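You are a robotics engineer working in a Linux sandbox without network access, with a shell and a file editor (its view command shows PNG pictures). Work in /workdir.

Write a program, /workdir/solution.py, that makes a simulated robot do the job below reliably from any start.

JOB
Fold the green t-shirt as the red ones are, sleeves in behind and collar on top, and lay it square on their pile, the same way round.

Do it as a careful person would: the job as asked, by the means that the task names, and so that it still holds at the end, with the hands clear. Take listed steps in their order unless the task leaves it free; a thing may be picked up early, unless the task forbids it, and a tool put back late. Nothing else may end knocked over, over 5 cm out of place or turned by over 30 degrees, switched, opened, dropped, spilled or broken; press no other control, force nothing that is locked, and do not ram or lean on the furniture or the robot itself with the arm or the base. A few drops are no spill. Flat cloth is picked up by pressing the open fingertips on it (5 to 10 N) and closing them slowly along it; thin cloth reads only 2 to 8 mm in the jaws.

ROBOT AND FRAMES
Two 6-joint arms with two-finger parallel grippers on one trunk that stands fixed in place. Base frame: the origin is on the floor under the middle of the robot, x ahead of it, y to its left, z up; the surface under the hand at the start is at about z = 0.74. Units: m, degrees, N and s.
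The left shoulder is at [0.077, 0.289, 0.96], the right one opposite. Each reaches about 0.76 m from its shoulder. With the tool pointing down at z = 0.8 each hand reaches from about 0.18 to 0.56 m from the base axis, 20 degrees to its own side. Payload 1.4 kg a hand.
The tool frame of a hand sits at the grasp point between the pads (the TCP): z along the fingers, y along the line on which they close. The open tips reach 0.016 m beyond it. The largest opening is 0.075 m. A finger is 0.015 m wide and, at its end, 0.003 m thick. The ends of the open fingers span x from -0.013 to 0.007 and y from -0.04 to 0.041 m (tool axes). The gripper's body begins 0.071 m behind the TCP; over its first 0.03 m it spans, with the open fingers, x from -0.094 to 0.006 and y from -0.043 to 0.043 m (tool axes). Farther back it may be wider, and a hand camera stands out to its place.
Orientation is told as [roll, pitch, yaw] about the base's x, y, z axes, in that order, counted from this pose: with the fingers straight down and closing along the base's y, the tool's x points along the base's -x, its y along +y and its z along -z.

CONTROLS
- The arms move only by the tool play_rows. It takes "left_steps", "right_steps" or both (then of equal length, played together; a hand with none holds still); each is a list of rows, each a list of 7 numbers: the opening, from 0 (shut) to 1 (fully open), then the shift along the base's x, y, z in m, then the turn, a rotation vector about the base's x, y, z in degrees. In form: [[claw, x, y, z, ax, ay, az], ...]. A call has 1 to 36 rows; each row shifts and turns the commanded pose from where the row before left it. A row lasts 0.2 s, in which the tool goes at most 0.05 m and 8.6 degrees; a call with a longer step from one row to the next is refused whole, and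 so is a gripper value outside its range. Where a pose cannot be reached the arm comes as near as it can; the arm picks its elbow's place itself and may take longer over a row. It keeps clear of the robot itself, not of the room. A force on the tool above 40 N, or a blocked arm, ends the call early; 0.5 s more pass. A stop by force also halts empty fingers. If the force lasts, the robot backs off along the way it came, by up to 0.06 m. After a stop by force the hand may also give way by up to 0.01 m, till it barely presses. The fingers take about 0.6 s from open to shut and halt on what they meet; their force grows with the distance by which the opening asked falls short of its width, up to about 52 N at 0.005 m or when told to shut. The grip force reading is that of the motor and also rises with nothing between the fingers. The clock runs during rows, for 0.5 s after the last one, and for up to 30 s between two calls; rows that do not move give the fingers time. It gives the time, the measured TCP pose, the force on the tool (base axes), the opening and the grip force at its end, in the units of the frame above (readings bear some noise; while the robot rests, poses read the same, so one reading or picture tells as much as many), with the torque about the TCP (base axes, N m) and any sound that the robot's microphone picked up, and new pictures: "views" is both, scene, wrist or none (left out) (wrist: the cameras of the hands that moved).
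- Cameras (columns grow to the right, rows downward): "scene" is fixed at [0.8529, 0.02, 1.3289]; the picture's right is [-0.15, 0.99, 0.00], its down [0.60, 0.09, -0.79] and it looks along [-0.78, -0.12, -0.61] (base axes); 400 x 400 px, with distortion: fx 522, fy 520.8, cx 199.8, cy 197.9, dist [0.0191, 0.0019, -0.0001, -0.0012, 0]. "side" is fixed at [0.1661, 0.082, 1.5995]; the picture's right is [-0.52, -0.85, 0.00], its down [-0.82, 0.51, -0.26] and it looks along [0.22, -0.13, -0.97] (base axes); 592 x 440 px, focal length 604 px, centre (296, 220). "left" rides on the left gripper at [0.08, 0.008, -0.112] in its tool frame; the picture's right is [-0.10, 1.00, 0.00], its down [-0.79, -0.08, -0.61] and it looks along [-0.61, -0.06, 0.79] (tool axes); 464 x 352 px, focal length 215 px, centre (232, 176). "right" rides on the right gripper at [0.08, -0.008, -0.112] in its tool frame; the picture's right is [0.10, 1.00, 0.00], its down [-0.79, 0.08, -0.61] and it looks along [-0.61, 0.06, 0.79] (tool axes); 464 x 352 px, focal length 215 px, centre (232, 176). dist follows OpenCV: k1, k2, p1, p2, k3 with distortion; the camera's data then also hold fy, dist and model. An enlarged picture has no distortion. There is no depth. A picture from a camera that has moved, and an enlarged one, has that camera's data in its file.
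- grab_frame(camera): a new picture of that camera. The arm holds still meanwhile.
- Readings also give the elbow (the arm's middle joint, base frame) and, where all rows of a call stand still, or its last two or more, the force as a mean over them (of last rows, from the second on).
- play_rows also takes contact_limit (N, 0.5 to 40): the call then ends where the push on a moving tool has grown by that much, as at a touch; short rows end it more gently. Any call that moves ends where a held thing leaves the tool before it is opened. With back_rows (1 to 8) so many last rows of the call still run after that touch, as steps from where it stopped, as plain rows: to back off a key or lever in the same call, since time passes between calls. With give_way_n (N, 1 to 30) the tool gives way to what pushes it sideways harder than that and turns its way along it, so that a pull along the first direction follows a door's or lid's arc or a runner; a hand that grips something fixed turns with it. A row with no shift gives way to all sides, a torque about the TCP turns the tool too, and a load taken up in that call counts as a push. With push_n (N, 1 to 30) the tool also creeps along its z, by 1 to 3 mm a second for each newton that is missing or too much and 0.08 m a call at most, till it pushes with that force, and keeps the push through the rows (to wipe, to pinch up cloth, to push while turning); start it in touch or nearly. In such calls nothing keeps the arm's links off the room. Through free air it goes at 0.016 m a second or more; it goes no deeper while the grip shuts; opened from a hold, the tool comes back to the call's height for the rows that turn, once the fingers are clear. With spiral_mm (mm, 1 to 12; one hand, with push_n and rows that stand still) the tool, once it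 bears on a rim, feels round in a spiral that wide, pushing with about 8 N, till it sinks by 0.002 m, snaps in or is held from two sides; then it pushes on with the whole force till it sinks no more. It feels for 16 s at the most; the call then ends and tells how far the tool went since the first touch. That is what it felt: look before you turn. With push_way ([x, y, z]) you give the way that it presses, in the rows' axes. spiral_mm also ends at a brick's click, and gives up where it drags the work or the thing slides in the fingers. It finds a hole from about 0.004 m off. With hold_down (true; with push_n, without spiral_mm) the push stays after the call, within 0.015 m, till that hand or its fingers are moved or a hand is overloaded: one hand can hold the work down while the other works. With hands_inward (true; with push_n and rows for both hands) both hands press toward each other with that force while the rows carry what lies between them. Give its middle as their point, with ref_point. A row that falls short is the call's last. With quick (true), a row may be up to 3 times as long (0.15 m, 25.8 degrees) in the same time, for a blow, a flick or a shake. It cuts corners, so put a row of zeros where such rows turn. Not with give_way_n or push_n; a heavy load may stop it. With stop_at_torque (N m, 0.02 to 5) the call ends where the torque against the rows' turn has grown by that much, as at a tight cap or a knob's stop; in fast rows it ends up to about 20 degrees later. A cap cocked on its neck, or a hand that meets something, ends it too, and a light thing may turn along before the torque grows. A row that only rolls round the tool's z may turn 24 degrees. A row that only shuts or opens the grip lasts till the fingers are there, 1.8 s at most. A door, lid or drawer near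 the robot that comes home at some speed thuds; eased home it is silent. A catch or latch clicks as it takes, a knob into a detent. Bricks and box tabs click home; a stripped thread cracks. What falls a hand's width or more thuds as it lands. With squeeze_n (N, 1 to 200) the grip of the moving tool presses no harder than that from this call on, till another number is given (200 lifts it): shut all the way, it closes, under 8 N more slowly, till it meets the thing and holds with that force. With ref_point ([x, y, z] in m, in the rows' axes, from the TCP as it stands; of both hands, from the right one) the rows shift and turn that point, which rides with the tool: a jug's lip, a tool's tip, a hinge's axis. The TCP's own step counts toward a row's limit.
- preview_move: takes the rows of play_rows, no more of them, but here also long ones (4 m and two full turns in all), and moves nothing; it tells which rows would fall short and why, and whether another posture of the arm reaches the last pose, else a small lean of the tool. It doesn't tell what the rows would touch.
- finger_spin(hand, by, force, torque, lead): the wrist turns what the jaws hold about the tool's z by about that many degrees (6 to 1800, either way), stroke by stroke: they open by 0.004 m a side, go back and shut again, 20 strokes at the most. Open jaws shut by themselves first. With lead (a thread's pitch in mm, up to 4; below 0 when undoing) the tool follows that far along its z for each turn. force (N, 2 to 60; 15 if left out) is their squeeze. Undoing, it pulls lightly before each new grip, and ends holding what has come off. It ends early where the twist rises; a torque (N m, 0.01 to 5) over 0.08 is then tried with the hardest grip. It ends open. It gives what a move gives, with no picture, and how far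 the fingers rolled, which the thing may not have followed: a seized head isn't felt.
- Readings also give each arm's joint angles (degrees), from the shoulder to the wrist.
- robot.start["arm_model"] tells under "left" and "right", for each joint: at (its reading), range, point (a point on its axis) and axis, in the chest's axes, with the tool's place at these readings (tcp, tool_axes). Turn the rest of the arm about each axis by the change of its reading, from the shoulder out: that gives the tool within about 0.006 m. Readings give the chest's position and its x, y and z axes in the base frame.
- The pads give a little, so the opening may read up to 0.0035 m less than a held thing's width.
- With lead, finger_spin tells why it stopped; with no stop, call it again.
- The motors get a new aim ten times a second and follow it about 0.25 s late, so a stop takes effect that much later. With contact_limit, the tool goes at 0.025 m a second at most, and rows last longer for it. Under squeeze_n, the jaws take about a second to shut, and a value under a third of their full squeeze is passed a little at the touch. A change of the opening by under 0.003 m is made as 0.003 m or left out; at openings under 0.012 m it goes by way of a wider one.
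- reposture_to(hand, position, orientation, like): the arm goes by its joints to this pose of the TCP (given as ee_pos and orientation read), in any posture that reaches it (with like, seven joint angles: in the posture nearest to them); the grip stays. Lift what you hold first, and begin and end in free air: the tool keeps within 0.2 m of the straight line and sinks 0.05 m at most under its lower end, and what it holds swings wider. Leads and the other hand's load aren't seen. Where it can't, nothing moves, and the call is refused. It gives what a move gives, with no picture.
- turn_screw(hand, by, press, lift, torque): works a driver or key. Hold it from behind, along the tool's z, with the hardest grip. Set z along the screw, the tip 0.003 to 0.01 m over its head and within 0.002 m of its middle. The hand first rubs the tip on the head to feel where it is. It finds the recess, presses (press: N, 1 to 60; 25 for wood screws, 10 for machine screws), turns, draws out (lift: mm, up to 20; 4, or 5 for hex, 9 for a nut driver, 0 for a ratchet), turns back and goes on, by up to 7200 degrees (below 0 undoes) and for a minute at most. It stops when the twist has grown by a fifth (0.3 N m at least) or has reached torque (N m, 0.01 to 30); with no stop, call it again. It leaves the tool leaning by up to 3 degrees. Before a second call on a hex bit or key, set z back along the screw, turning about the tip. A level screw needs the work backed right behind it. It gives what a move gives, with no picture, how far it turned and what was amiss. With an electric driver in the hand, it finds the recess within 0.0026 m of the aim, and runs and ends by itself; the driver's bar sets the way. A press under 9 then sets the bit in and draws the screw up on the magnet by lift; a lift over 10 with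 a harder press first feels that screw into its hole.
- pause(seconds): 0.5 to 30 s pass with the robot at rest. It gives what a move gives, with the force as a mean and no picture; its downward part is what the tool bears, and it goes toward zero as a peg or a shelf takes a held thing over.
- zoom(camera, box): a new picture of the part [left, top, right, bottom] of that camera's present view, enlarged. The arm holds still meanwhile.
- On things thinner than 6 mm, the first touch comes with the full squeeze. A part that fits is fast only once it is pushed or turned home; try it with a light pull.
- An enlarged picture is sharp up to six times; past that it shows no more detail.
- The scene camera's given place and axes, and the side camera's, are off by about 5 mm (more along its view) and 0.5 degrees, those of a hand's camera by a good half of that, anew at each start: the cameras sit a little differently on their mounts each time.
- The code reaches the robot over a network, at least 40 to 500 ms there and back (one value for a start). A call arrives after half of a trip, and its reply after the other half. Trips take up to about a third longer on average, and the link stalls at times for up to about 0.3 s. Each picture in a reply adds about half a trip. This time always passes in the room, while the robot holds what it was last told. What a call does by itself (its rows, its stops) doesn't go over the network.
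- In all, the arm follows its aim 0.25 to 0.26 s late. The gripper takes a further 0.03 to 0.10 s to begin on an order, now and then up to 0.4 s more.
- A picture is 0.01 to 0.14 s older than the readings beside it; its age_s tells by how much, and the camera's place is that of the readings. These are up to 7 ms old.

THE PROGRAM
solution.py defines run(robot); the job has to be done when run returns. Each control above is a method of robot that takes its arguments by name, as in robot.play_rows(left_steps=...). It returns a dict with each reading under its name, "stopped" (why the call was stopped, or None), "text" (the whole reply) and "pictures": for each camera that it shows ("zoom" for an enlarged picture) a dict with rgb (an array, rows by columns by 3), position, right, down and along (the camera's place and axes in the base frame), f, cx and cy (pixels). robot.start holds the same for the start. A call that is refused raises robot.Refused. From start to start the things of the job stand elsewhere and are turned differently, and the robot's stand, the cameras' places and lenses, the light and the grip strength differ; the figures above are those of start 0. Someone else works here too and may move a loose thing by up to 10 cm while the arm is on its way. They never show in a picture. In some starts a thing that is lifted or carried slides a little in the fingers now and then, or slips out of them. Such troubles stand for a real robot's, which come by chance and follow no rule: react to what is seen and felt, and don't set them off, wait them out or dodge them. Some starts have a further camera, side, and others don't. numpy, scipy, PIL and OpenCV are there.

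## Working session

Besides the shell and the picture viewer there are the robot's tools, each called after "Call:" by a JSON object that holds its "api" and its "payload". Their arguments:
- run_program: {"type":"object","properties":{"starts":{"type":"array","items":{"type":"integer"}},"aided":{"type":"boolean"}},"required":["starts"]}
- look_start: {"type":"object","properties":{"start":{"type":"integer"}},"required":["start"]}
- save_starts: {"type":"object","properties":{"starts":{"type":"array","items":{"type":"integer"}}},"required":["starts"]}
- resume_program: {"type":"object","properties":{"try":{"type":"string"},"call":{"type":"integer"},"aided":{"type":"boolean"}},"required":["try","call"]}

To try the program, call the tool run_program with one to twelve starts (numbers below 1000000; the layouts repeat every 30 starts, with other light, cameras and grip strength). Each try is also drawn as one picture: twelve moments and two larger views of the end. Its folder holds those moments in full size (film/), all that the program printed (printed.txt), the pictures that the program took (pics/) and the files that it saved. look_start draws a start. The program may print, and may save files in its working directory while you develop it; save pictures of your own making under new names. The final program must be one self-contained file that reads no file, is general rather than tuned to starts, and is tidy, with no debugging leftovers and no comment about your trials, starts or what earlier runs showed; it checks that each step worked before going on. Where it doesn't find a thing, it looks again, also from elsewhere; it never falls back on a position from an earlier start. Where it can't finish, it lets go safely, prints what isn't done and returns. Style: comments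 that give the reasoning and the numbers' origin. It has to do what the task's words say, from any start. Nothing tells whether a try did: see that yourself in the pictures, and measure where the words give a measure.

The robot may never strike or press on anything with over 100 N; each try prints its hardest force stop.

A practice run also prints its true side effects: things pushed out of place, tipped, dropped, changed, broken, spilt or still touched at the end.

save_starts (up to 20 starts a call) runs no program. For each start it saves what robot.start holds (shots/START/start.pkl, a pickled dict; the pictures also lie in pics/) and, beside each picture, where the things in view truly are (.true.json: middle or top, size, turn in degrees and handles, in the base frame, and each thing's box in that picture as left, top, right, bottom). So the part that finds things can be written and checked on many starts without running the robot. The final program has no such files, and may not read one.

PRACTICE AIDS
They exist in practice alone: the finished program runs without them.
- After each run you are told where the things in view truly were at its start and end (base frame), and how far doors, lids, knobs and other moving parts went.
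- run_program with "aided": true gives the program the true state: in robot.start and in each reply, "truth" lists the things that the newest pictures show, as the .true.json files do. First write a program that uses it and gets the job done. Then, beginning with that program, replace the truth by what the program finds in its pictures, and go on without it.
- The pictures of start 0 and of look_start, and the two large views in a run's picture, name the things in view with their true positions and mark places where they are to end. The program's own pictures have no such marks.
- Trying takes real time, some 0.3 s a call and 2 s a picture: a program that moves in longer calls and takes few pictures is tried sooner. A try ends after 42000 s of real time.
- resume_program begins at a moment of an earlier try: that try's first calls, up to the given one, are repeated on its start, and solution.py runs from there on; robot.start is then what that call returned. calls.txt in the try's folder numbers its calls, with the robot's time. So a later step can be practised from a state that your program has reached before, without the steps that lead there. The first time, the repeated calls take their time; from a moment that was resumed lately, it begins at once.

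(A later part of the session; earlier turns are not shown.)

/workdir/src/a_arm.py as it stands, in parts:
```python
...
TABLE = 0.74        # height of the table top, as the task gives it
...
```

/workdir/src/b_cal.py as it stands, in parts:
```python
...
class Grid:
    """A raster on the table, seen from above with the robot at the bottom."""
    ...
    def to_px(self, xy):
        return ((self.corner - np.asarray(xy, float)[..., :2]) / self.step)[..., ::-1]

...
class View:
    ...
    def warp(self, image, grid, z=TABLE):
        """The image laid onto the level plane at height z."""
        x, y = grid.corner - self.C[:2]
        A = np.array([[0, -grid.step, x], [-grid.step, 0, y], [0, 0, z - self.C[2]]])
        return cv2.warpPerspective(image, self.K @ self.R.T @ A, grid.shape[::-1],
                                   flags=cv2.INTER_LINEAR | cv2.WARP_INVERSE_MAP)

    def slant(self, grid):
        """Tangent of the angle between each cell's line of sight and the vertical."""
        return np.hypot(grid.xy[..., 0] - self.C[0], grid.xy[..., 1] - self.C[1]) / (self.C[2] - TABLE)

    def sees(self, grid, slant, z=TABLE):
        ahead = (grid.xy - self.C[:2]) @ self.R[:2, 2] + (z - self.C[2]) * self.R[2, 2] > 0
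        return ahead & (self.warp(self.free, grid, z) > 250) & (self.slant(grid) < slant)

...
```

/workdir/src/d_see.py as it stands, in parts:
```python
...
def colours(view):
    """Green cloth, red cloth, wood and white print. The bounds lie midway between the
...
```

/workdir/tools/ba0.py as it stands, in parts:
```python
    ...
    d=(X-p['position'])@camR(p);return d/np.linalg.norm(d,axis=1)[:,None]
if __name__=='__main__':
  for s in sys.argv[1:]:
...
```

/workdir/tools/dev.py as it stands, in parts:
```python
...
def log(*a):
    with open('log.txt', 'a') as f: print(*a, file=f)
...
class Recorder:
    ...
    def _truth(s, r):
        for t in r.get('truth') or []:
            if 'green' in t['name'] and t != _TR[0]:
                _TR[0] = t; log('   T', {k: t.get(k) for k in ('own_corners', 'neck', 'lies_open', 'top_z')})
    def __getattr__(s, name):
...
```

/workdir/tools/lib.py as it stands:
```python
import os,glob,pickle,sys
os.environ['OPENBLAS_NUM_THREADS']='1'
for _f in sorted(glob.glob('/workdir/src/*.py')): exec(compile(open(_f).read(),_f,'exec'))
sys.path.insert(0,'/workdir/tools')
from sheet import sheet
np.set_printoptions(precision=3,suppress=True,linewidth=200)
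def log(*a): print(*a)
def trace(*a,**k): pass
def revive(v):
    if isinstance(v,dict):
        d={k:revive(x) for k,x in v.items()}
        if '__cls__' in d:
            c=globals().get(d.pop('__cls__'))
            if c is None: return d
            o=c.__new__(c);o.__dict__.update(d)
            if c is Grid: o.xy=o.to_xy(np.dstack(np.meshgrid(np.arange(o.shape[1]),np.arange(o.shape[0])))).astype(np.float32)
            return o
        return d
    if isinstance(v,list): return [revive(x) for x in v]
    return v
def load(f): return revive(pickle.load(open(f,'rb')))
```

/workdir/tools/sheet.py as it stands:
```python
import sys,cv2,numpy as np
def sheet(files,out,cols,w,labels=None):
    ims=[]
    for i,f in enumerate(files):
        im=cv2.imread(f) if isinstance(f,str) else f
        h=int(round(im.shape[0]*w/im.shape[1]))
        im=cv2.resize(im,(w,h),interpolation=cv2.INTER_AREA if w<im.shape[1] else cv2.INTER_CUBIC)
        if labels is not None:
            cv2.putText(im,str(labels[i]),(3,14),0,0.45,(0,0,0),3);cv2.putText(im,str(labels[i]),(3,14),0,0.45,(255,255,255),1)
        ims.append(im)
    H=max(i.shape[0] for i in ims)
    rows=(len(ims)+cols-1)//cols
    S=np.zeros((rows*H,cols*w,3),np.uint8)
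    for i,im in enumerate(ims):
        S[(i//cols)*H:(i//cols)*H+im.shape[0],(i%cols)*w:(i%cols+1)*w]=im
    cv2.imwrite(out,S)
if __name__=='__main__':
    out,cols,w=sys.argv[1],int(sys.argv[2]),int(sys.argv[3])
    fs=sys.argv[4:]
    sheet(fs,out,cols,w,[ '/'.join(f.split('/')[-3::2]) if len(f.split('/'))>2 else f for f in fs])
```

Call:
{"api": "run_program", "payload": {"starts": [0,1,2,3,4,5,9,12,15,21,27,29], "aided": true}}

```text
start 0: the program ran to its end; ended at 116 s after 59 calls; force stops 0; side effects: none; picture: runs/009_start0/film.png
truly, at the start (base frame, m): green t-shirt middle [0.445, 0.033, 0.767], its own corners (two of the hem, then the upper outer ends) [[0.434, 0.119, 0.742], [0.435, 0.077, 0.742], [0.497, -0.016, 0.741], [0.393, 0.094, 0.751]], the middle of its top edge [0.438, 0.127, 0.743], 24% lying open; folded red t-shirt middle [0.41, -0.431, 0.771], turned -89.0 degrees; folded red t-shirt middle [0.42, -0.427, 0.75], turned -91.0 degrees
truly, at the end (base frame, m): green t-shirt middle [0.306, -0.015, 0.761], its own corners (two of the hem, then the upper outer ends) [[0.255, -0.15, 0.749], [0.279, -0.152, 0.759], [0.345, -0.056, 0.741], [0.277, 0.132, 0.765]], the middle of its top edge [0.422, 0.065, 0.743], 28% lying open

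start 1: the program ran to its end; ended at 116 s after 52 calls; force stops 0; side effects: none; picture: runs/009_start1/film.png
truly, at the start (base frame, m): green t-shirt middle [0.377, -0.067, 0.767], its own corners (two of the hem, then the upper outer ends) [[0.355, 0.018, 0.742], [0.362, -0.024, 0.742], [0.434, -0.11, 0.741], [0.318, -0.012, 0.751]], the middle of its top edge [0.359, 0.025, 0.743], 24% lying open; folded red t-shirt middle [0.36, -0.481, 0.771], turned -89.0 degrees; folded red t-shirt middle [0.37, -0.477, 0.75], turned -91.0 degrees
truly, at the end (base frame, m): green t-shirt middle [0.291, 0.026, 0.748], its own corners (two of the hem, then the upper outer ends) [[0.404, 0.166, 0.742], [0.492, -0.069, 0.742], [0.21, -0.195, 0.741], [0.229, 0.221, 0.743]], the middle of its top edge [0.292, -0.017, 0.742], 63% lying open

start 2: the program crashed; ended at 61 s after 27 calls; force stops 0; side effects: party tee is still touched; picture: runs/009_start2/film.png
truly, at the start (base frame, m): green t-shirt middle [0.47, -0.303, 0.767], its own corners (two of the hem, then the upper outer ends) [[0.451, -0.218, 0.742], [0.456, -0.26, 0.742], [0.525, -0.347, 0.741], [0.413, -0.246, 0.751]], the middle of its top edge [0.454, -0.211, 0.743], 24% lying open
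truly, at the end (base frame, m): green t-shirt middle [0.337, -0.423, 0.789], its own corners (two of the hem, then the upper outer ends) [[0.405, -0.329, 0.759], [0.407, -0.338, 0.742], [0.397, -0.366, 0.768], [0.311, -0.437, 0.758]], the middle of its top edge [0.31, -0.437, 0.86], 21% lying open; folded red t-shirt middle [0.51, -0.731, 0.771], turned -89.0 degrees; folded red t-shirt middle [0.52, -0.727, 0.75], turned -91.0 degrees
Traceback (most recent call last):
  File "solution.py", line 903, in run
    L=trail(B,hand,y0,False)
  File "solution.py", line 874, in trail
    if not B.pinch({o:B.spot(o,xy,yaw)}): return None
           ~~~~~~~^^^^^^^^^^^^^^^^^^^^^^
  File "solution.py", line 778, in pinch
    rig.move({hand: [spot.above(HOVER)] for hand, spot in spots.items()}, 0.45, grips, views="wrist")
                     ^^^^^^^^^^
AttributeError: 'NoneType' object has no attribute 'above'

start 3: the program ran to its end; ended at 116 s after 56 calls; force stops 0; side effects: none; picture: runs/009_start3/film.png
truly, at the start (base frame, m): green t-shirt middle [0.383, -0.029, 0.767], its own corners (two of the hem, then the upper outer ends) [[0.382, 0.058, 0.742], [0.378, 0.016, 0.742], [0.428, -0.084, 0.741], [0.339, 0.038, 0.751]], the middle of its top edge [0.387, 0.064, 0.743], 24% lying open; folded red t-shirt middle [0.41, -0.431, 0.771], turned -89.0 degrees; folded red t-shirt middle [0.42, -0.427, 0.75], turned -91.0 degrees
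truly, at the end (base frame, m): green t-shirt middle [0.301, -0.045, 0.754], its own corners (two of the hem, then the upper outer ends) [[0.277, -0.12, 0.784], [0.485, -0.141, 0.742], [0.344, -0.182, 0.768], [0.263, 0.134, 0.751]], the middle of its top edge [0.285, -0.055, 0.75], 36% lying open

start 4: the program crashed; ended at 63 s after 30 calls; force stops 0; side effects: party tee is still touched; picture: runs/009_start4/film.png
truly, at the start (base frame, m): green t-shirt middle [0.371, -0.178, 0.767], its own corners (two of the hem, then the upper outer ends) [[0.358, -0.092, 0.742], [0.36, -0.134, 0.742], [0.424, -0.225, 0.741], [0.318, -0.118, 0.751]], the middle of its top edge [0.362, -0.085, 0.743], 24% lying open
truly, at the end (base frame, m): green t-shirt middle [0.32, -0.322, 0.778], its own corners (two of the hem, then the upper outer ends) [[0.427, -0.207, 0.748], [0.392, -0.186, 0.742], [0.41, -0.304, 0.745], [0.296, -0.321, 0.767]], the middle of its top edge [0.307, -0.402, 0.875], 26% lying open; folded red t-shirt middle [0.36, -0.681, 0.771], turned -89.0 degrees; folded red t-shirt middle [0.37, -0.677, 0.75], turned -91.0 degrees
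Traceback (most recent call last):
  File "solution.py", line 903, in run
    L=trail(B,hand,y0,False)
  File "solution.py", line 874, in trail
    if not B.pinch({o:B.spot(o,xy,yaw)}): return None
           ~~~~~~~^^^^^^^^^^^^^^^^^^^^^^
  File "solution.py", line 786, in pinch
    rig.play(rows, {hand: closing for hand in spots})
    ~~~~~~~~^^^^^^^^^^^^^^^^^^^^^^^^^^^^^^^^^^^^^^^^^
  File "solution.py", line 497, in play
    self.reply = self.robot.play_rows(views=views if part.stop >= count else "none", quick=quick,
                 ~~~~~~~~~~~~~~~~~~~~^^^^^^^^^^^^^^^^^^^^^^^^^^^^^^^^^^^^^^^^^^^^^^^^^^^^^^^^^^^^
  File "solution.py", line 830, in call
    r = getattr(s._r, name)(**kw); _N[0] += 1
Refused: row 1 steps farther than a row can; nothing moved

start 5: the program crashed; ended at 60 s after 29 calls; force stops 0; side effects: party tee is still touched; picture: runs/009_start5/film.png
truly, at the start (base frame, m): green t-shirt middle [0.418, -0.192, 0.767], its own corners (two of the hem, then the upper outer ends) [[0.427, -0.106, 0.742], [0.419, -0.147, 0.742], [0.457, -0.252, 0.741], [0.382, -0.121, 0.751]], the middle of its top edge [0.433, -0.1, 0.743], 24% lying open; folded red t-shirt middle [0.36, -0.581, 0.771], turned -89.0 degrees; folded red t-shirt middle [0.37, -0.577, 0.75], turned -91.0 degrees
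truly, at the end (base frame, m): green t-shirt middle [0.318, -0.28, 0.793], its own corners (two of the hem, then the upper outer ends) [[0.357, -0.211, 0.742], [0.428, -0.26, 0.744], [0.316, -0.362, 0.85], [0.314, -0.199, 0.741]], the middle of its top edge [0.288, -0.258, 0.797], 21% lying open; folded red t-shirt middle [0.36, -0.581, 0.771], turned -89.0 degrees; folded red t-shirt middle [0.37, -0.577, 0.75], turned -91.0 degrees
Traceback (most recent call last):
  File "solution.py", line 903, in run
    L=trail(B,hand,y0,False)
  File "solution.py", line 874, in trail
    if not B.pinch({o:B.spot(o,xy,yaw)}): return None
           ~~~~~~~^^^^^^^^^^^^^^^^^^^^^^
  File "solution.py", line 786, in pinch
    rig.play(rows, {hand: closing for hand in spots})
    ~~~~~~~~^^^^^^^^^^^^^^^^^^^^^^^^^^^^^^^^^^^^^^^^^
  File "solution.py", line 497, in play
    self.reply = self.robot.play_rows(views=views if part.stop >= count else "none", quick=quick,
                 ~~~~~~~~~~~~~~~~~~~~^^^^^^^^^^^^^^^^^^^^^^^^^^^^^^^^^^^^^^^^^^^^^^^^^^^^^^^^^^^^
  File "solution.py", line 830, in call
    r = getattr(s._r, name)(**kw); _N[0] += 1
Refused: row 1 steps farther than a row can; nothing moved

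start 9: the program crashed; ended at 80 s after 37 calls; force stops 0; side effects: party tee is still touched; picture: runs/009_start9/film.png
truly, at the start (base frame, m): green t-shirt middle [0.344, -0.028, 0.767], its own corners (two of the hem, then the upper outer ends) [[0.376, 0.053, 0.742], [0.357, 0.016, 0.742], [0.365, -0.096, 0.741], [0.329, 0.051, 0.751]], the middle of its top edge [0.384, 0.057, 0.743], 24% lying open; folded red t-shirt middle [0.36, -0.481, 0.771], turned -89.0 degrees; folded red t-shirt middle [0.37, -0.477, 0.75], turned -91.0 degrees
truly, at the end (base frame, m): green t-shirt middle [0.385, 0.242, 0.78], its own corners (two of the hem, then the upper outer ends) [[0.43, 0.289, 0.742], [0.444, 0.169, 0.741], [0.495, 0.118, 0.741], [0.271, 0.367, 0.908]], the middle of its top edge [0.408, 0.325, 0.758], 28% lying open
Traceback (most recent call last):
  File "solution.py", line 906, in run
    L=trail(B,hand,y0,True)
  File "solution.py", line 874, in trail
    if not B.pinch({o:B.spot(o,xy,yaw)}): return None
           ~~~~~~~^^^^^^^^^^^^^^^^^^^^^^
  File "solution.py", line 786, in pinch
    rig.play(rows, {hand: closing for hand in spots})
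    ~~~~~~~~^^^^^^^^^^^^^^^^^^^^^^^^^^^^^^^^^^^^^^^^^
  File "solution.py", line 497, in play
    self.reply = self.robot.play_rows(views=views if part.stop >= count else "none", quick=quick,
                 ~~~~~~~~~~~~~~~~~~~~^^^^^^^^^^^^^^^^^^^^^^^^^^^^^^^^^^^^^^^^^^^^^^^^^^^^^^^^^^^^
  File "solution.py", line 830, in call
    r = getattr(s._r, name)(**kw); _N[0] += 1
Refused: row 2 steps farther than a row can; nothing moved

start 12: the program crashed; ended at 81 s after 37 calls; force stops 0; side effects: party tee is still touched; picture: runs/009_start12/film.png
truly, at the start (base frame, m): green t-shirt middle [0.387, 0.017, 0.767], its own corners (two of the hem, then the upper outer ends) [[0.424, 0.096, 0.742], [0.403, 0.06, 0.742], [0.405, -0.052, 0.741], [0.376, 0.097, 0.751]], the middle of its top edge [0.431, 0.1, 0.743], 24% lying open; folded red t-shirt middle [0.41, -0.431, 0.771], turned -89.0 degrees; folded red t-shirt middle [0.42, -0.427, 0.75], turned -91.0 degrees
truly, at the end (base frame, m): green t-shirt middle [0.382, 0.242, 0.787], its own corners (two of the hem, then the upper outer ends) [[0.413, 0.294, 0.742], [0.491, 0.124, 0.742], [0.461, 0.124, 0.753], [0.281, 0.355, 0.899]], the middle of its top edge [0.396, 0.32, 0.768], 26% lying open
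Traceback (most recent call last):
  File "solution.py", line 906, in run
    L=trail(B,hand,y0,True)
  File "solution.py", line 874, in trail
    if not B.pinch({o:B.spot(o,xy,yaw)}): return None
           ~~~~~~~^^^^^^^^^^^^^^^^^^^^^^
  File "solution.py", line 786, in pinch
    rig.play(rows, {hand: closing for hand in spots})
    ~~~~~~~~^^^^^^^^^^^^^^^^^^^^^^^^^^^^^^^^^^^^^^^^^
  File "solution.py", line 497, in play
    self.reply = self.robot.play_rows(views=views if part.stop >= count else "none", quick=quick,
                 ~~~~~~~~~~~~~~~~~~~~^^^^^^^^^^^^^^^^^^^^^^^^^^^^^^^^^^^^^^^^^^^^^^^^^^^^^^^^^^^^
  File "solution.py", line 830, in call
    r = getattr(s._r, name)(**kw); _N[0] += 1
Refused: row 2 steps farther than a row can; nothing moved

start 15: the program ran to its end; ended at 127 s after 58 calls; force stops 0; side effects: none; picture: runs/009_start15/film.png
truly, at the start (base frame, m): green t-shirt middle [0.388, 0.025, 0.767], its own corners (two of the hem, then the upper outer ends) [[0.356, 0.106, 0.742], [0.368, 0.065, 0.742], [0.45, -0.011, 0.741], [0.323, 0.072, 0.751]], the middle of its top edge [0.359, 0.114, 0.743], 24% lying open; folded red t-shirt middle [0.41, -0.431, 0.771], turned -89.0 degrees; folded red t-shirt middle [0.42, -0.427, 0.75], turned -91.0 degrees
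truly, at the end (base frame, m): green t-shirt middle [0.297, -0.025, 0.754], its own corners (two of the hem, then the upper outer ends) [[0.256, -0.164, 0.781], [0.465, -0.166, 0.748], [0.246, -0.152, 0.76], [0.268, 0.148, 0.741]], the middle of its top edge [0.369, 0.04, 0.749], 38% lying open

start 21: the program ran to its end; ended at 114 s after 58 calls; force stops 0; side effects: none; picture: runs/009_start21/film.png
truly, at the start (base frame, m): green t-shirt middle [0.409, -0.04, 0.767], its own corners (two of the hem, then the upper outer ends) [[0.399, 0.046, 0.742], [0.4, 0.004, 0.742], [0.46, -0.09, 0.741], [0.359, 0.022, 0.751]], the middle of its top edge [0.404, 0.053, 0.743], 24% lying open; folded red t-shirt middle [0.41, -0.431, 0.771], turned -89.0 degrees
truly, at the end (base frame, m): green t-shirt middle [0.315, -0.029, 0.75], its own corners (two of the hem, then the upper outer ends) [[0.29, -0.17, 0.742], [0.325, -0.145, 0.768], [0.263, 0.173, 0.77], [0.514, -0.116, 0.741]], the middle of its top edge [0.419, 0.111, 0.742], 58% lying open

start 27: the program crashed; ended at 103 s after 47 calls; force stops 1, the hardest at 77 N; side effects: party tee is still touched; picture: runs/009_start27/film.png
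truly, at the start (base frame, m): green t-shirt middle [0.492, -0.352, 0.767], its own corners (two of the hem, then the upper outer ends) [[0.497, -0.265, 0.742], [0.491, -0.307, 0.742], [0.534, -0.409, 0.741], [0.452, -0.282, 0.751]], the middle of its top edge [0.502, -0.259, 0.743], 24% lying open; folded red t-shirt middle [0.46, -0.731, 0.771], turned -89.0 degrees; folded red t-shirt middle [0.47, -0.727, 0.75], turned -91.0 degrees
truly, at the end (base frame, m): green t-shirt middle [0.343, -0.114, 0.754], its own corners (two of the hem, then the upper outer ends) [[0.31, 0.078, 0.75], [0.363, 0.053, 0.742], [0.372, -0.162, 0.741], [0.304, -0.181, 0.744]], the middle of its top edge [0.325, -0.215, 0.741], 32% lying open
Traceback (most recent call last):
  File "solution.py", line 919, in run
    L=spread(B,y0,norm(far-xy),0.45,min(0.75,xn+0.48),min(0.27,xn+0.02),'flat')
  File "solution.py", line 881, in spread
    rig.move({h:[up[h],mid[h],hi[h]] for h in HANDS},0.3)
    ~~~~~~~~^^^^^^^^^^^^^^^^^^^^^^^^^^^^^^^^^^^^^^^^^^^^^
  File "solution.py", line 527, in move
    postures = {hand: path + path[-1:] * rest for hand, path in self.spaced(routes, speed).items()}
                                                                ~~~~~~~~~~~^^^^^^^^^^^^^^^
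  File "solution.py", line 510, in spaced
    raise Trouble("a place on the way is out of reach")
<run_path>.Trouble: a place on the way is out of reach

start 29: the program crashed; ended at 56 s after 29 calls; force stops 0; side effects: party tee is still touched; picture: runs/009_start29/film.png
truly, at the start (base frame, m): green t-shirt middle [0.409, 0.033, 0.767], its own corners (two of the hem, then the upper outer ends) [[0.423, 0.119, 0.742], [0.412, 0.079, 0.742], [0.444, -0.029, 0.741], [0.377, 0.107, 0.751]], the middle of its top edge [0.429, 0.125, 0.743], 24% lying open; folded red t-shirt middle [0.41, -0.431, 0.771], turned -89.0 degrees; folded red t-shirt middle [0.42, -0.427, 0.75], turned -91.0 degrees
truly, at the end (base frame, m): green t-shirt middle [0.302, -0.291, 0.794], its own corners (two of the hem, then the upper outer ends) [[0.369, -0.227, 0.742], [0.341, -0.279, 0.742], [0.298, -0.357, 0.855], [0.301, -0.206, 0.743]], the middle of its top edge [0.325, -0.304, 0.791], 22% lying open; folded red t-shirt middle [0.41, -0.431, 0.771], turned -89.0 degrees; folded red t-shirt middle [0.42, -0.427, 0.75], turned -91.0 degrees
Traceback (most recent call last):
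  File "solution.py", line 903, in run
    L=trail(B,hand,y0,False)
  File "solution.py", line 874, in trail
    if not B.pinch({o:B.spot(o,xy,yaw)}): return None
           ~~~~~~~^^^^^^^^^^^^^^^^^^^^^^
  File "solution.py", line 786, in pinch
    rig.play(rows, {hand: closing for hand in spots})
    ~~~~~~~~^^^^^^^^^^^^^^^^^^^^^^^^^^^^^^^^^^^^^^^^^
  File "solution.py", line 497, in play
    self.reply = self.robot.play_rows(views=views if part.stop >= count else "none", quick=quick,
                 ~~~~~~~~~~~~~~~~~~~~^^^^^^^^^^^^^^^^^^^^^^^^^^^^^^^^^^^^^^^^^^^^^^^^^^^^^^^^^^^^
  File "solution.py", line 830, in call
    r = getattr(s._r, name)(**kw); _N[0] += 1
Refused: row 2 steps farther than a row can; nothing moved
```

```bash
cd /workdir
sed -n '18,200p' runs/009_start1/log.txt | cut -c1-210 | grep -v "^   T"; grep -h '!!' runs/009*/log.txt | grep -v taken | cut -c1-420
```

```text
16 [0.0|53] grab_frame |!! taken: 
   # room 1220 {'left': array([ 0.015, -0.009,  0.005]), 'right': array([ 0.012, -0.001, -0.004])} {'centre': array([ 0.54 , -0.136]), 'yaw': 0, 'size': array([0.8 , 1.12])} {'centre': array([ 0.354, -0.484]), 
17 [38.4|82] play_rows l7:[0.39  0.226 0.78 ] F[-1.4, 1.0, 2.3] w0.0 r7:[ 0.574 -0.281  0.781] F[0.0, -0.4, 0.1] w0.0
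18 [41.3|87] play_rows l10:[0.393 0.226 0.753] F[-3.0, 0.6, 12.6] w0.0 r10:[ 0.578 -0.281  0.757] F[-4.0, -0.4, 3.4] w0.0
   # touch left [0.39  0.222] 0 -0.0005634801487480745
   # touch right [ 0.582 -0.282] 7.0 -0.004253525071129305
19 [42.5|89] play_rows l2:[0.391 0.227 0.855] F[-0.3, -0.1, -3.7] w0.0 r2:[ 0.576 -0.28   0.853] F[1.5, -0.8, -2.1] w0.0
   # first 330 right 0.0 0.18000000000000002
20 [44.0|91] play_rows l3:[0.299 0.321 1.038] F[-1.2, -1.7, -2.7] w0.0
21 [45.6|94] play_rows r4:[ 0.441 -0.146  0.856] F[7.3, 2.1, -0.6] w0.0455
   # hover
22 [51.9|226] play_rows r15:[ 0.45  -0.144  0.76 ] F[-0.3, -1.0, 8.9] w0.004
   # pinched {'right': (array([ 0.451, -0.152,  0.742]), array([ 0.442, -0.156]), -67, np.int64(0), 0.004)}
23 [55.8|355] play_rows l15:[0.3   0.321 1.038] F[0.6, 0.7, -0.1] w0.0455 r15:[0.5   0.024 1.361] F[1.2, 1.2, 1.1] w0.0037
   # hung right 0.0037
24 [0.0|367] grab_frame |!! taken: 
25 [0.0|382] grab_frame |!! taken: 
26 [59.9|466] play_rows r11:[ 0.298 -0.361  0.911] F[3.0, 0.6, 0.8] w0.0037
27 [62.0|519] play_rows l6:[0.524 0.068 1.176] F[-8.3, 1.5, -5.9] w0.0
   # trail 1 0.0094
   # tip [ 0.357 -0.173] -80.52045541329876 0.28384128797882013
28 [64.7|591] play_rows l8:[ 0.347 -0.173  0.864] F[6.1, -11.4, 0.5] w0.0452
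   # hover
29 [69.7|728] play_rows l15:[ 0.346 -0.174  0.767] F[1.3, -2.1, 9.2] w0.0032
   # pinched {'left': (array([ 0.351, -0.174,  0.745]), array([ 0.357, -0.173]), -81, np.float64(15.0), 0.0032)}
30 [73.3|812] play_rows l13:[ 0.492 -0.013  1.364] F[2.1, -1.7, 2.4] w0.003 r13:[ 0.301 -0.322  1.036] F[3.2, -1.3, 1.3] w0.045
   # hung left 0.003
31 [0.0|819] grab_frame |!! taken: 
32 [0.0|830] grab_frame |!! taken: 
33 [77.5|898] play_rows l11:[0.299 0.373 0.91 ] F[6.0, 2.0, 1.3] w0.0027
34 [79.6|935] play_rows r6:[ 0.525 -0.067  1.177] F[-7.3, -0.8, -4.1] w0.0
   # trail 1 0.023
   # tip [0.43  0.106] 104.08819940557326 0.373040361257991
35 [82.5|988] play_rows r9:[0.423 0.111 0.863] F[7.7, 11.6, 1.2] w0.0452
   # hover
36 [91.8|1187] play_rows r15:[0.423 0.106 0.763] F[1.1, 1.6, 9.5] w0.0037
   # pinched {'right': (array([0.423, 0.102, 0.746]), array([0.43 , 0.106]), 104, np.float64(17.0), 0.0037)}
37 [95.2|1247] play_rows l13:[0.561 0.178 1.153] F[-6.1, -0.5, -5.3] w0.0027 r13:[ 0.563 -0.164  1.15 ] F[-9.8, -1.4, -9.9] w0.0035
38 [96.3|1265] play_rows l1:[0.56  0.186 1.157] F[8.4, -4.4, 5.9] w0.0027 r1:[ 0.561 -0.173  1.147] F[6.3, 4.2, 5.0] w0.0035
   # stretch 0.373 0.3487 [0.0027, 0.0035]
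39 [97.7|1288] play_rows l1:[0.559 0.191 1.161] F[-10.2, -1.7, -8.9] w0.0027 r1:[ 0.561 -0.18   1.155] F[-5.7, 3.2, -4.3] w0.0035
   # stretch 0.398 0.3595 [0.0027, 0.0035]
40 [0.0|1296] grab_frame |!! taken: 
41 [0.0|1305] grab_frame |!! taken: 
42 [102.1|1372] play_rows l12:[0.203 0.172 0.776] F[3.2, -0.5, -0.7] w0.0027 r12:[ 0.201 -0.162  0.776] F[2.8, 1.1, 1.8] w0.0035
43 [104.1|1398] play_rows l4:[0.199 0.172 0.84 ] F[2.1, -0.1, -1.7] w0.045 r4:[ 0.2   -0.161  0.842] F[-0.9, -2.6, -3.5] w0.045
44 [106.9|1404] play_rows l9:[0.352 0.202 1.233] F[3.9, 0.4, 2.6] w0.0 r9:[ 0.31  -0.087  1.121] F[-1.3, -4.0, -4.8] w0.0
   # diag 2 0.0913
45 [0.0|1406] grab_frame |!! taken: 
46 [0.0|1407] grab_frame |!! taken: 
   # sleeves right [ 0.473 -0.062] [0.214 0.196]
47 [111.0|1413] play_rows l9:[0.211 0.194 0.849] F[5.5, -3.5, 0.1] w0.0445 r9:[ 0.472 -0.056  0.857] F[-13.0, -5.5, -0.3] w0.0455
   # hover
48 [112.4|1415] play_rows l15:[0.21  0.193 0.815] F[-0.5, 2.2, 3.1] w0.0445 r15:[ 0.472 -0.056  0.812] F[-4.5, -2.0, 0.2] w0.0455 |!! left hand out of reach, approached as far as the arm can: row 1 (row 1: the 
   # pinched {'right': (array([ 0.476, -0.064,  0.796]), array([ 0.473, -0.062]), -20, np.int64(0), 0.0455), 'left': (array([0.214, 0.195, 0.804]), array([0.214, 0.196]), -87, np.int64(0), 0.0445)}
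49 [113.9|1418] play_rows l14:[0.261 0.163 0.936] F[-4.1, 3.2, -2.5] w0.0 r14:[ 0.497 -0.044  0.93 ] F[-5.3, -2.2, -3.4] w0.0 |!! right hand out of reach, approached as far as the arm can: row 3 (row 3: joint 4
50 [114.9|1420] play_rows l1:[0.262 0.18  0.935] F[2.9, -2.1, -1.4] w0.0 r1:[ 0.499 -0.062  0.927] F[4.3, 3.4, 0.0] w0.0
   # stretch 0.366 0.3438 [0.0, 0.0]
51 [0.0|1422] grab_frame |!! taken: 
52 [0.0|1423] grab_frame |!! taken: 
48 [112.4|1415] play_rows l15:[0.21  0.193 0.815] F[-0.5, 2.2, 3.1] w0.0445 r15:[ 0.472 -0.056  0.812] F[-4.5, -2.0, 0.2] w0.0455 |!! left hand out of reach, approached as far as the arm can: row 1 (row 1: the arm would meet the robot's body; short by 0.008 m and 0.0 degrees)
49 [113.9|1418] play_rows l14:[0.261 0.163 0.936] F[-4.1, 3.2, -2.5] w0.0 r14:[ 0.497 -0.044  0.93 ] F[-5.3, -2.2, -3.4] w0.0 |!! right hand out of reach, approached as far as the arm can: row 3 (row 3: joint 4 at its end (1 is at the shoulder); short by 0.02 m and 2.0 degrees)
42 [96.3|1371] play_rows l4:[0.297 0.058 0.775] F[0.3, -1.6, -0.1] w0.0448 r4:[ 0.316 -0.268  0.777] F[1.5, 1.2, 0.4] w0.0445 |!! right hand out of reach, approached as far as the arm can: row 1 (row 1: the arm can't take that pose from this posture; short by 0.0 m and 3.0 degrees)
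47 [103.1|1464] play_rows l15:[ 0.421 -0.079  0.769] F[9.0, -9.6, -1.2] w0.0454 r15:[ 0.295 -0.185  0.763] F[1.2, 1.4, 2.6] w0.0454 |!! stopped in row 3 (right hand): the force on the tool passed its limit at 77 N (the readings are from after the stop); the commanded pose is now the measured one
```

```bash
cd /workdir && cat > tools/tops.py <<'E'
# usage: tops.py out cols width glob...  : top-view mosaics of trace files with outline and truth
exec(open('/workdir/tools/lib.py').read())
def mosaic(views,g,z=TABLE+0.003):
    acc=np.zeros(g.shape+(3,),np.float32);W=np.zeros(g.shape,np.float32)
    for v in views:
        w=v.sees(g,2.2,z)/((0.2+v.slant(g)**2)*(v.C[2]-z))**4
        wood=colours(v)[...,2]>0
        gain=np.float32([215,170,115])/np.median(v.rgb[wood],axis=0) if wood.sum()>500 else 1
        acc+=v.warp(v.rgb,g,z)*gain*w[...,None];W+=w
    return (acc/(W[...,None]+1e-9)).clip(0,255).astype(np.uint8)[...,::-1].copy()
def draw(f,centre=None,half=(0.3,0.36),step=0.0018):
    d=load(f);views=d['views']
    o=d.get('outline')
    if centre is None: centre=(o.max(0)+o.min(0))/2 if o is not None and len(o) else (0.42,0)
    g=Grid(centre,half,step);im=mosaic(views,g);P=lambda p:tuple(np.round(g.to_px(p)).astype(int).tolist())
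    for x in np.arange(0,1,0.1):
        for y in np.arange(-1,1,0.1): cv2.circle(im,P([x,y]),2 if abs(y)<1e-6 and abs(x-.4)<1e-6 else 1,(60,60,60),-1)
    if o is not None and len(o): cv2.polylines(im,[np.round(g.to_px(o)).astype(np.int32)],True,(255,255,0),1)
    t=d.get('truth')
    if t:
        for k,p in enumerate(t['own_corners']): cv2.circle(im,P(p),4,(0,0,255) if k<2 else (255,0,0),2)
        cv2.circle(im,P(t['neck']),4,(255,0,255),2)
    for h,p in d.get('tips',{}).items():
        if p[2]<0.95: cv2.drawMarker(im,P(p),(0,255,255),0,10,2)
    for poly in d.get('lines',[]): cv2.polylines(im,[np.round(g.to_px(poly)).astype(np.int32)],False,(0,255,255),1)
    for p in d.get('marks',[]): cv2.drawMarker(im,P(p),(255,255,255),1,8,1)
    return im
if __name__=='__main__':
    fs=[f for a in sys.argv[4:] for f in sorted(glob.glob(a))]
    sheet([draw(f) for f in fs],sys.argv[1],int(sys.argv[2]),int(sys.argv[3]),[f.split('start')[1].replace('tr_','')[:-4] for f in fs])
E
python3 tools/tops.py v/a.jpg 4 380 'runs/009_start*/tr_*_diag.pkl' 'runs/009_start*/tr_*_flat.pkl'; ls runs/009_start15; grep -h "# tip\|# first" runs/009_start{0,1,3,15,21,27,9,12}/log.txt | cut -c1-100
```

```text
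calls.txt
film
film.png
log.txt
pics
printed.txt
s_023_hung_scene.jpg
s_024_hung_side.jpg
s_030_hung_scene.jpg
s_031_hung_side.jpg
s_040_diag_scene.jpg
s_041_diag_side.jpg
s_045_diaglaid_scene.jpg
s_046_diaglaid_side.jpg
s_051_flat_scene.jpg
s_052_flat_side.jpg
s_056_flatlaid_scene.jpg
s_057_flatlaid_side.jpg
solution.py
tr_016_room.pkl
tr_021_hover.pkl
tr_027_trail.pkl
tr_028_hover.pkl
tr_034_trail.pkl
tr_035_hover.pkl
tr_045_diag.pkl
tr_048_hover.pkl
tr_056_flat.pkl
   # first 30 left 0.0 0.22799999999999995
   # tip [0.319 0.205] 112.08902349195442 0.24468353042232505
   # tip [ 0.432 -0.173] -80.19226369517754 0.31736865638961115
   # first 330 right 0.0 0.18000000000000002
   # tip [ 0.357 -0.173] -80.52045541329876 0.28384128797882013
   # tip [0.43  0.106] 104.08819940557326 0.373040361257991
   # first 240 right 0.0 0.23600000000000002
   # tip [ 0.377 -0.116] -94.27359840026018 0.3437672013617723
   # tip [0.399 0.076] 106.2847736063379 0.38870338778797664
   # first 60 left 0.0 0.22799999999999995
   # tip [0.351 0.242] 99.8822889889335 0.21665144508396839
   # tip [ 0.504 -0.058] -107.65257542481028 0.45236018770379094
   # first 90 left 0.0 0.21988040211793167
   # tip [0.466 0.224] 122.7268278149166 0.3028530007918838
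   # tip [ 0.404 -0.101] -120.32556536991936 0.3668192908235307
   # first 30 right -0.10400000000000004 0.27599999999999997
   # tip [ 0.328 -0.303] -113.86811099064874 0.25111547178516863
   # tip [0.448 0.017] 122.5678364193066 0.369360299076681
   # first 300 right 0.0 0.18800000000000003
   # tip [ 0.47  -0.221] -100.85267907073981 0.30800066410876786
   # tip [0.478 0.116] 135.58393996590337 0.38986050430761826
   # first 300 right 0.0 0.22799999999999995
   # tip [ 0.394 -0.17 ] -96.20919007540161 0.3000140270806027
   # tip [0.475 0.127] 149.14149999954313 0.3790921296626204
```

View /workdir/v/a.jpg

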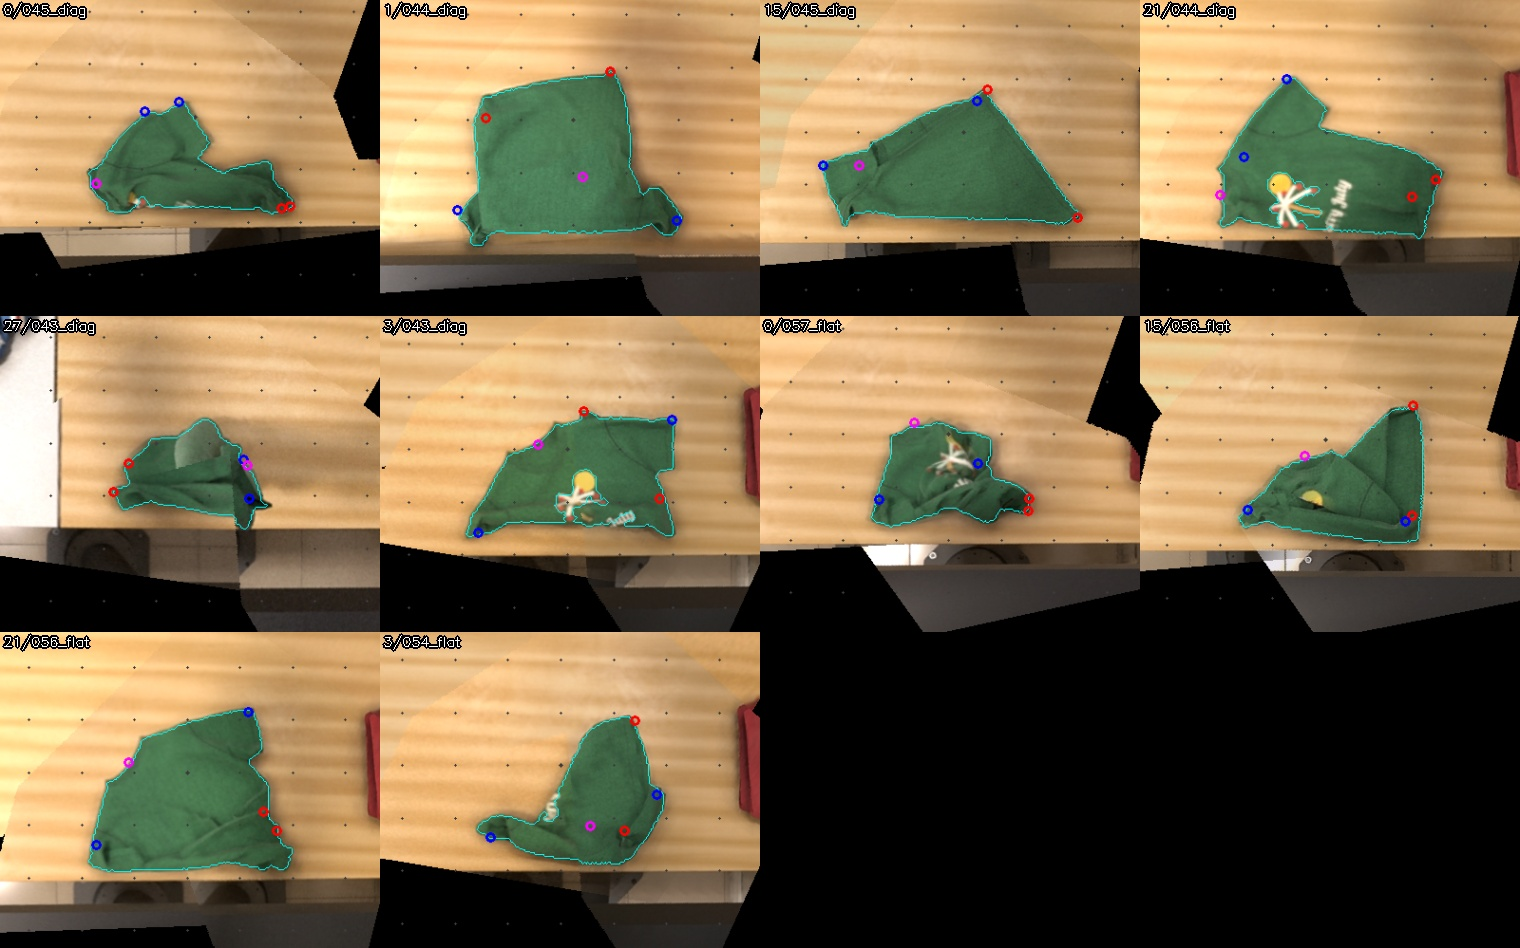

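```bash
cd /workdir && python3 tools/tops.py v/a.jpg 6 260 'runs/009_start0/tr_*_trail.pkl' 'runs/009_start1/tr_*_trail.pkl' 'runs/009_start15/tr_*_trail.pkl' 'runs/009_start21/tr_*_trail.pkl' 'runs/009_start3/tr_*_trail.pkl' 'runs/009_start27/tr_*_trail.pkl' 'runs/009_start9/tr_*_trail.pkl' 'runs/009_start12/tr_*_trail.pkl' 'runs/009_start29/tr_*_trail.pkl' 'runs/009_start4/tr_*_trail.pkl'; python3 tools/sheet.py v/b.jpg 6 260 runs/009_start{0,1,15,21,3,9}/s_*hung_scene.jpg runs/009_start{15,21}/s_*{hung,diag}_side.jpg
```

```text
(no output)
```

View /workdir/v/a.jpg

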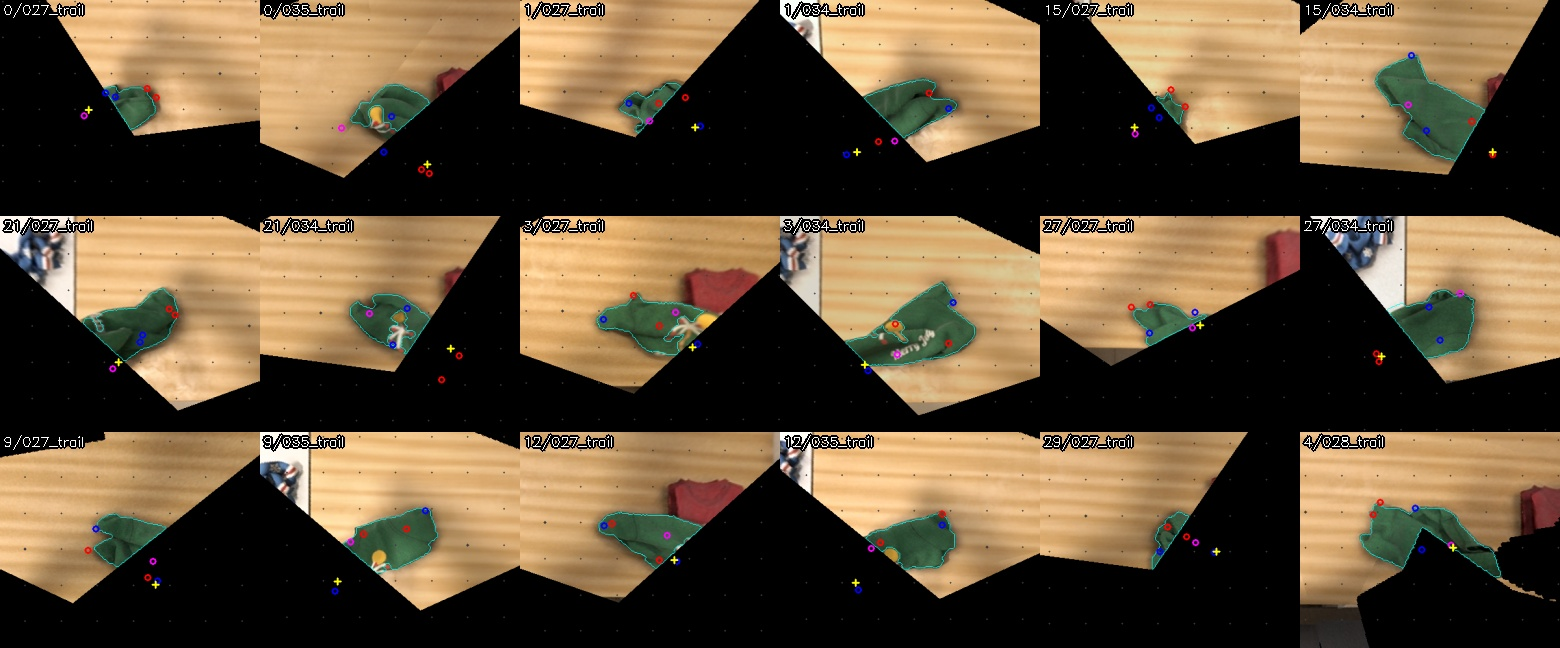

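View /workdir/v/b.jpg

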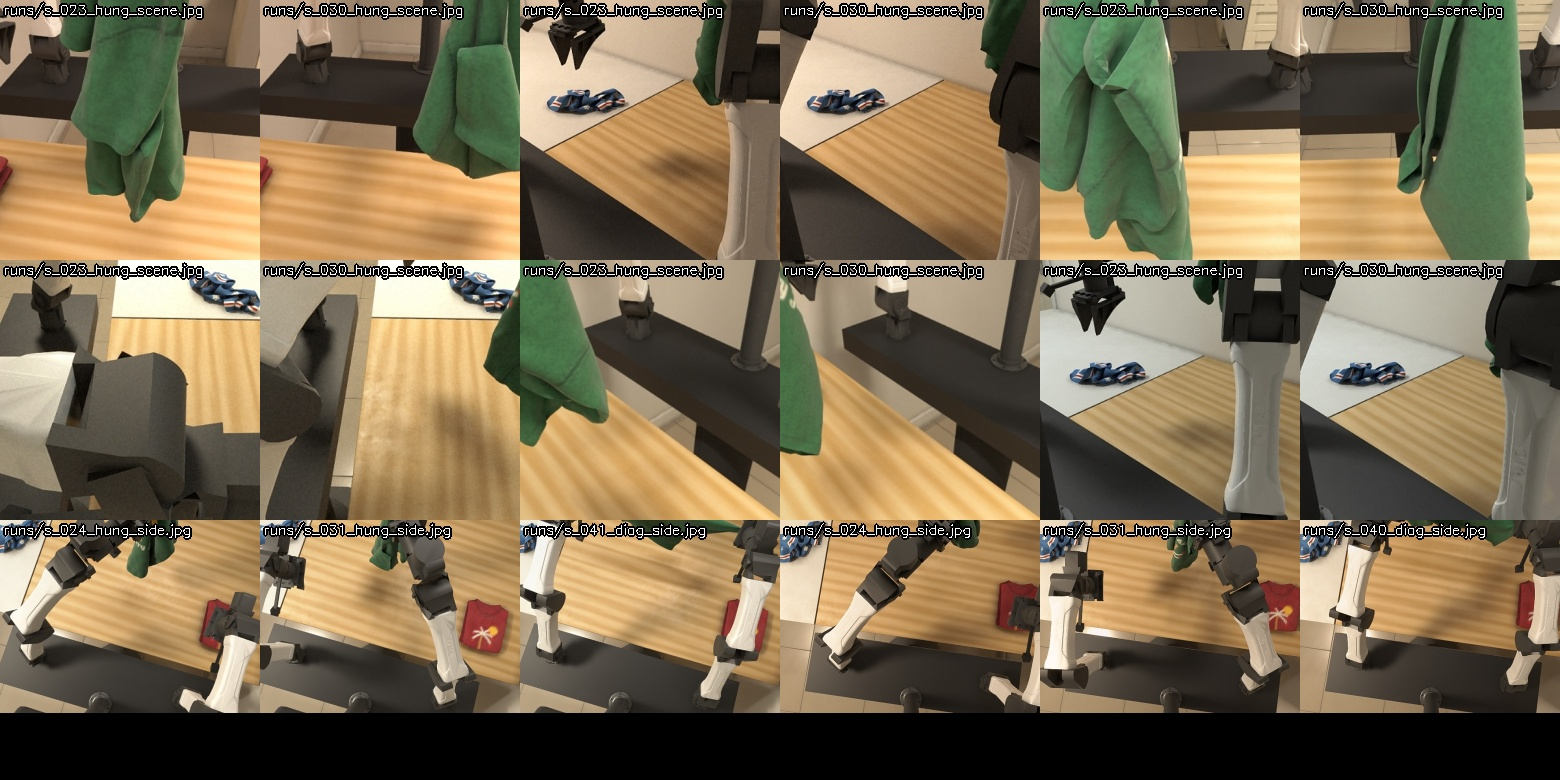

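```bash
cd /workdir && cat > /tmp/h.py <<'E'
import re,glob,numpy as np
np.set_printoptions(precision=2,suppress=True,linewidth=200)
for f in sorted(glob.glob('runs/009_start*/log.txt')):
    L=open(f).read().split('\n');o=f[14:-8]
    for i,l in enumerate(L):
        if '# hung' in l:
            for m in L[i+1:i+5]:
                if m.startswith('   T'):
                    t=eval(m[5:]);P=np.array(t['own_corners']+[t['neck']]);o+='  | '+str(1.36-P[:,2]);break
    print(o)
E
python3 /tmp/h.py; grep -h "stretch" runs/009_start{0,15,21,3,27}/log.txt; sed -n '/^3[3-9] /p' runs/009_start1/calls.txt; python3 - <<'E'
import pickle
d=pickle.load(open('/workdir/runs/009_start21/tr_056_flat.pkl','rb'));print(d['truth'])
E
```

```text
0  | [0.41 0.37 0.16 0.26 0.05]  | [0.03 0.03 0.26 0.25 0.35]
1  | [0.43 0.25 0.04 0.42 0.24]  | [0.22 0.38 0.4  0.01 0.22]
12  | [0.29 0.16 0.02 0.26 0.09]  | [0.28 0.43 0.37 0.02 0.13]
15  | [0.4  0.38 0.17 0.26 0.05]  | [0.28 0.02 0.34 0.5  0.42]
2  | [0.31 0.35 0.22 0.14 0.03]
21  | [0.26 0.32 0.22 0.09 0.03]  | [0.18 0.07 0.33 0.38 0.39]
27  | [0.39 0.35 0.16 0.23 0.03]  | [0.03 0.02 0.35 0.29 0.34]
29  | [0.44 0.3  0.03 0.39 0.16]
3  | [0.37 0.22 0.01 0.35 0.15]  | [0.27 0.42 0.38 0.02 0.15]
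4  | [0.42 0.46 0.28 0.19 0.03]
5  | [0.46 0.32 0.02 0.39 0.16]
9  | [0.28 0.15 0.01 0.26 0.09]  | [0.3  0.45 0.41 0.04 0.16]
   # stretch 0.317 0.3035 [0.0045, 0.0045]
   # stretch 0.342 0.3139 [0.0045, 0.0045]
   # stretch 0.258 0.2404 [0.004, 0.0043]
   # stretch 0.283 0.2558 [0.004, 0.0045]
   # stretch 0.452 0.4397 [0.0035, 0.0028]
   # stretch 0.477 0.4538 [0.0035, 0.0028]
   # stretch 0.502 0.4692 [0.0035, 0.0028]
   # stretch 0.315 0.2893 [0.0038, 0.0049]
   # stretch 0.367 0.3508 [0.0043, 0.0043]
   # stretch 0.392 0.3607 [0.0043, 0.0043]
   # stretch 0.352 0.3345 [0.004, 0.0063]
   # stretch 0.377 0.3487 [0.004, 0.0063]
   # stretch 0.389 0.3544 [0.0044, 0.0039]
   # stretch 0.29 0.2563 [0.0047, 0.0049]
   # stretch 0.369 0.3395 [0.0039, 0.0036]
33 77.5 s play_rows
34 79.6 s play_rows
35 82.5 s play_rows
36 91.8 s play_rows
37 95.2 s play_rows
38 96.3 s play_rows
39 97.7 s play_rows
{'name': 'green t-shirt', 'centre': [0.315, -0.029, 0.75], 'corners': [[0.228, 0.19, 0.754], [0.215, -0.185, 0.755], [0.519, -0.129, 0.746], [0.471, 0.087, 0.742]], 'top_z': 0.794, 'own_corners': [[0.29, -0.17, 0.742], [0.325, -0.145, 0.768], [0.263, 0.173, 0.77], [0.514, -0.116, 0.741]], 'lies_open': 0.58, 'neck': [0.419, 0.111, 0.742]}
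```

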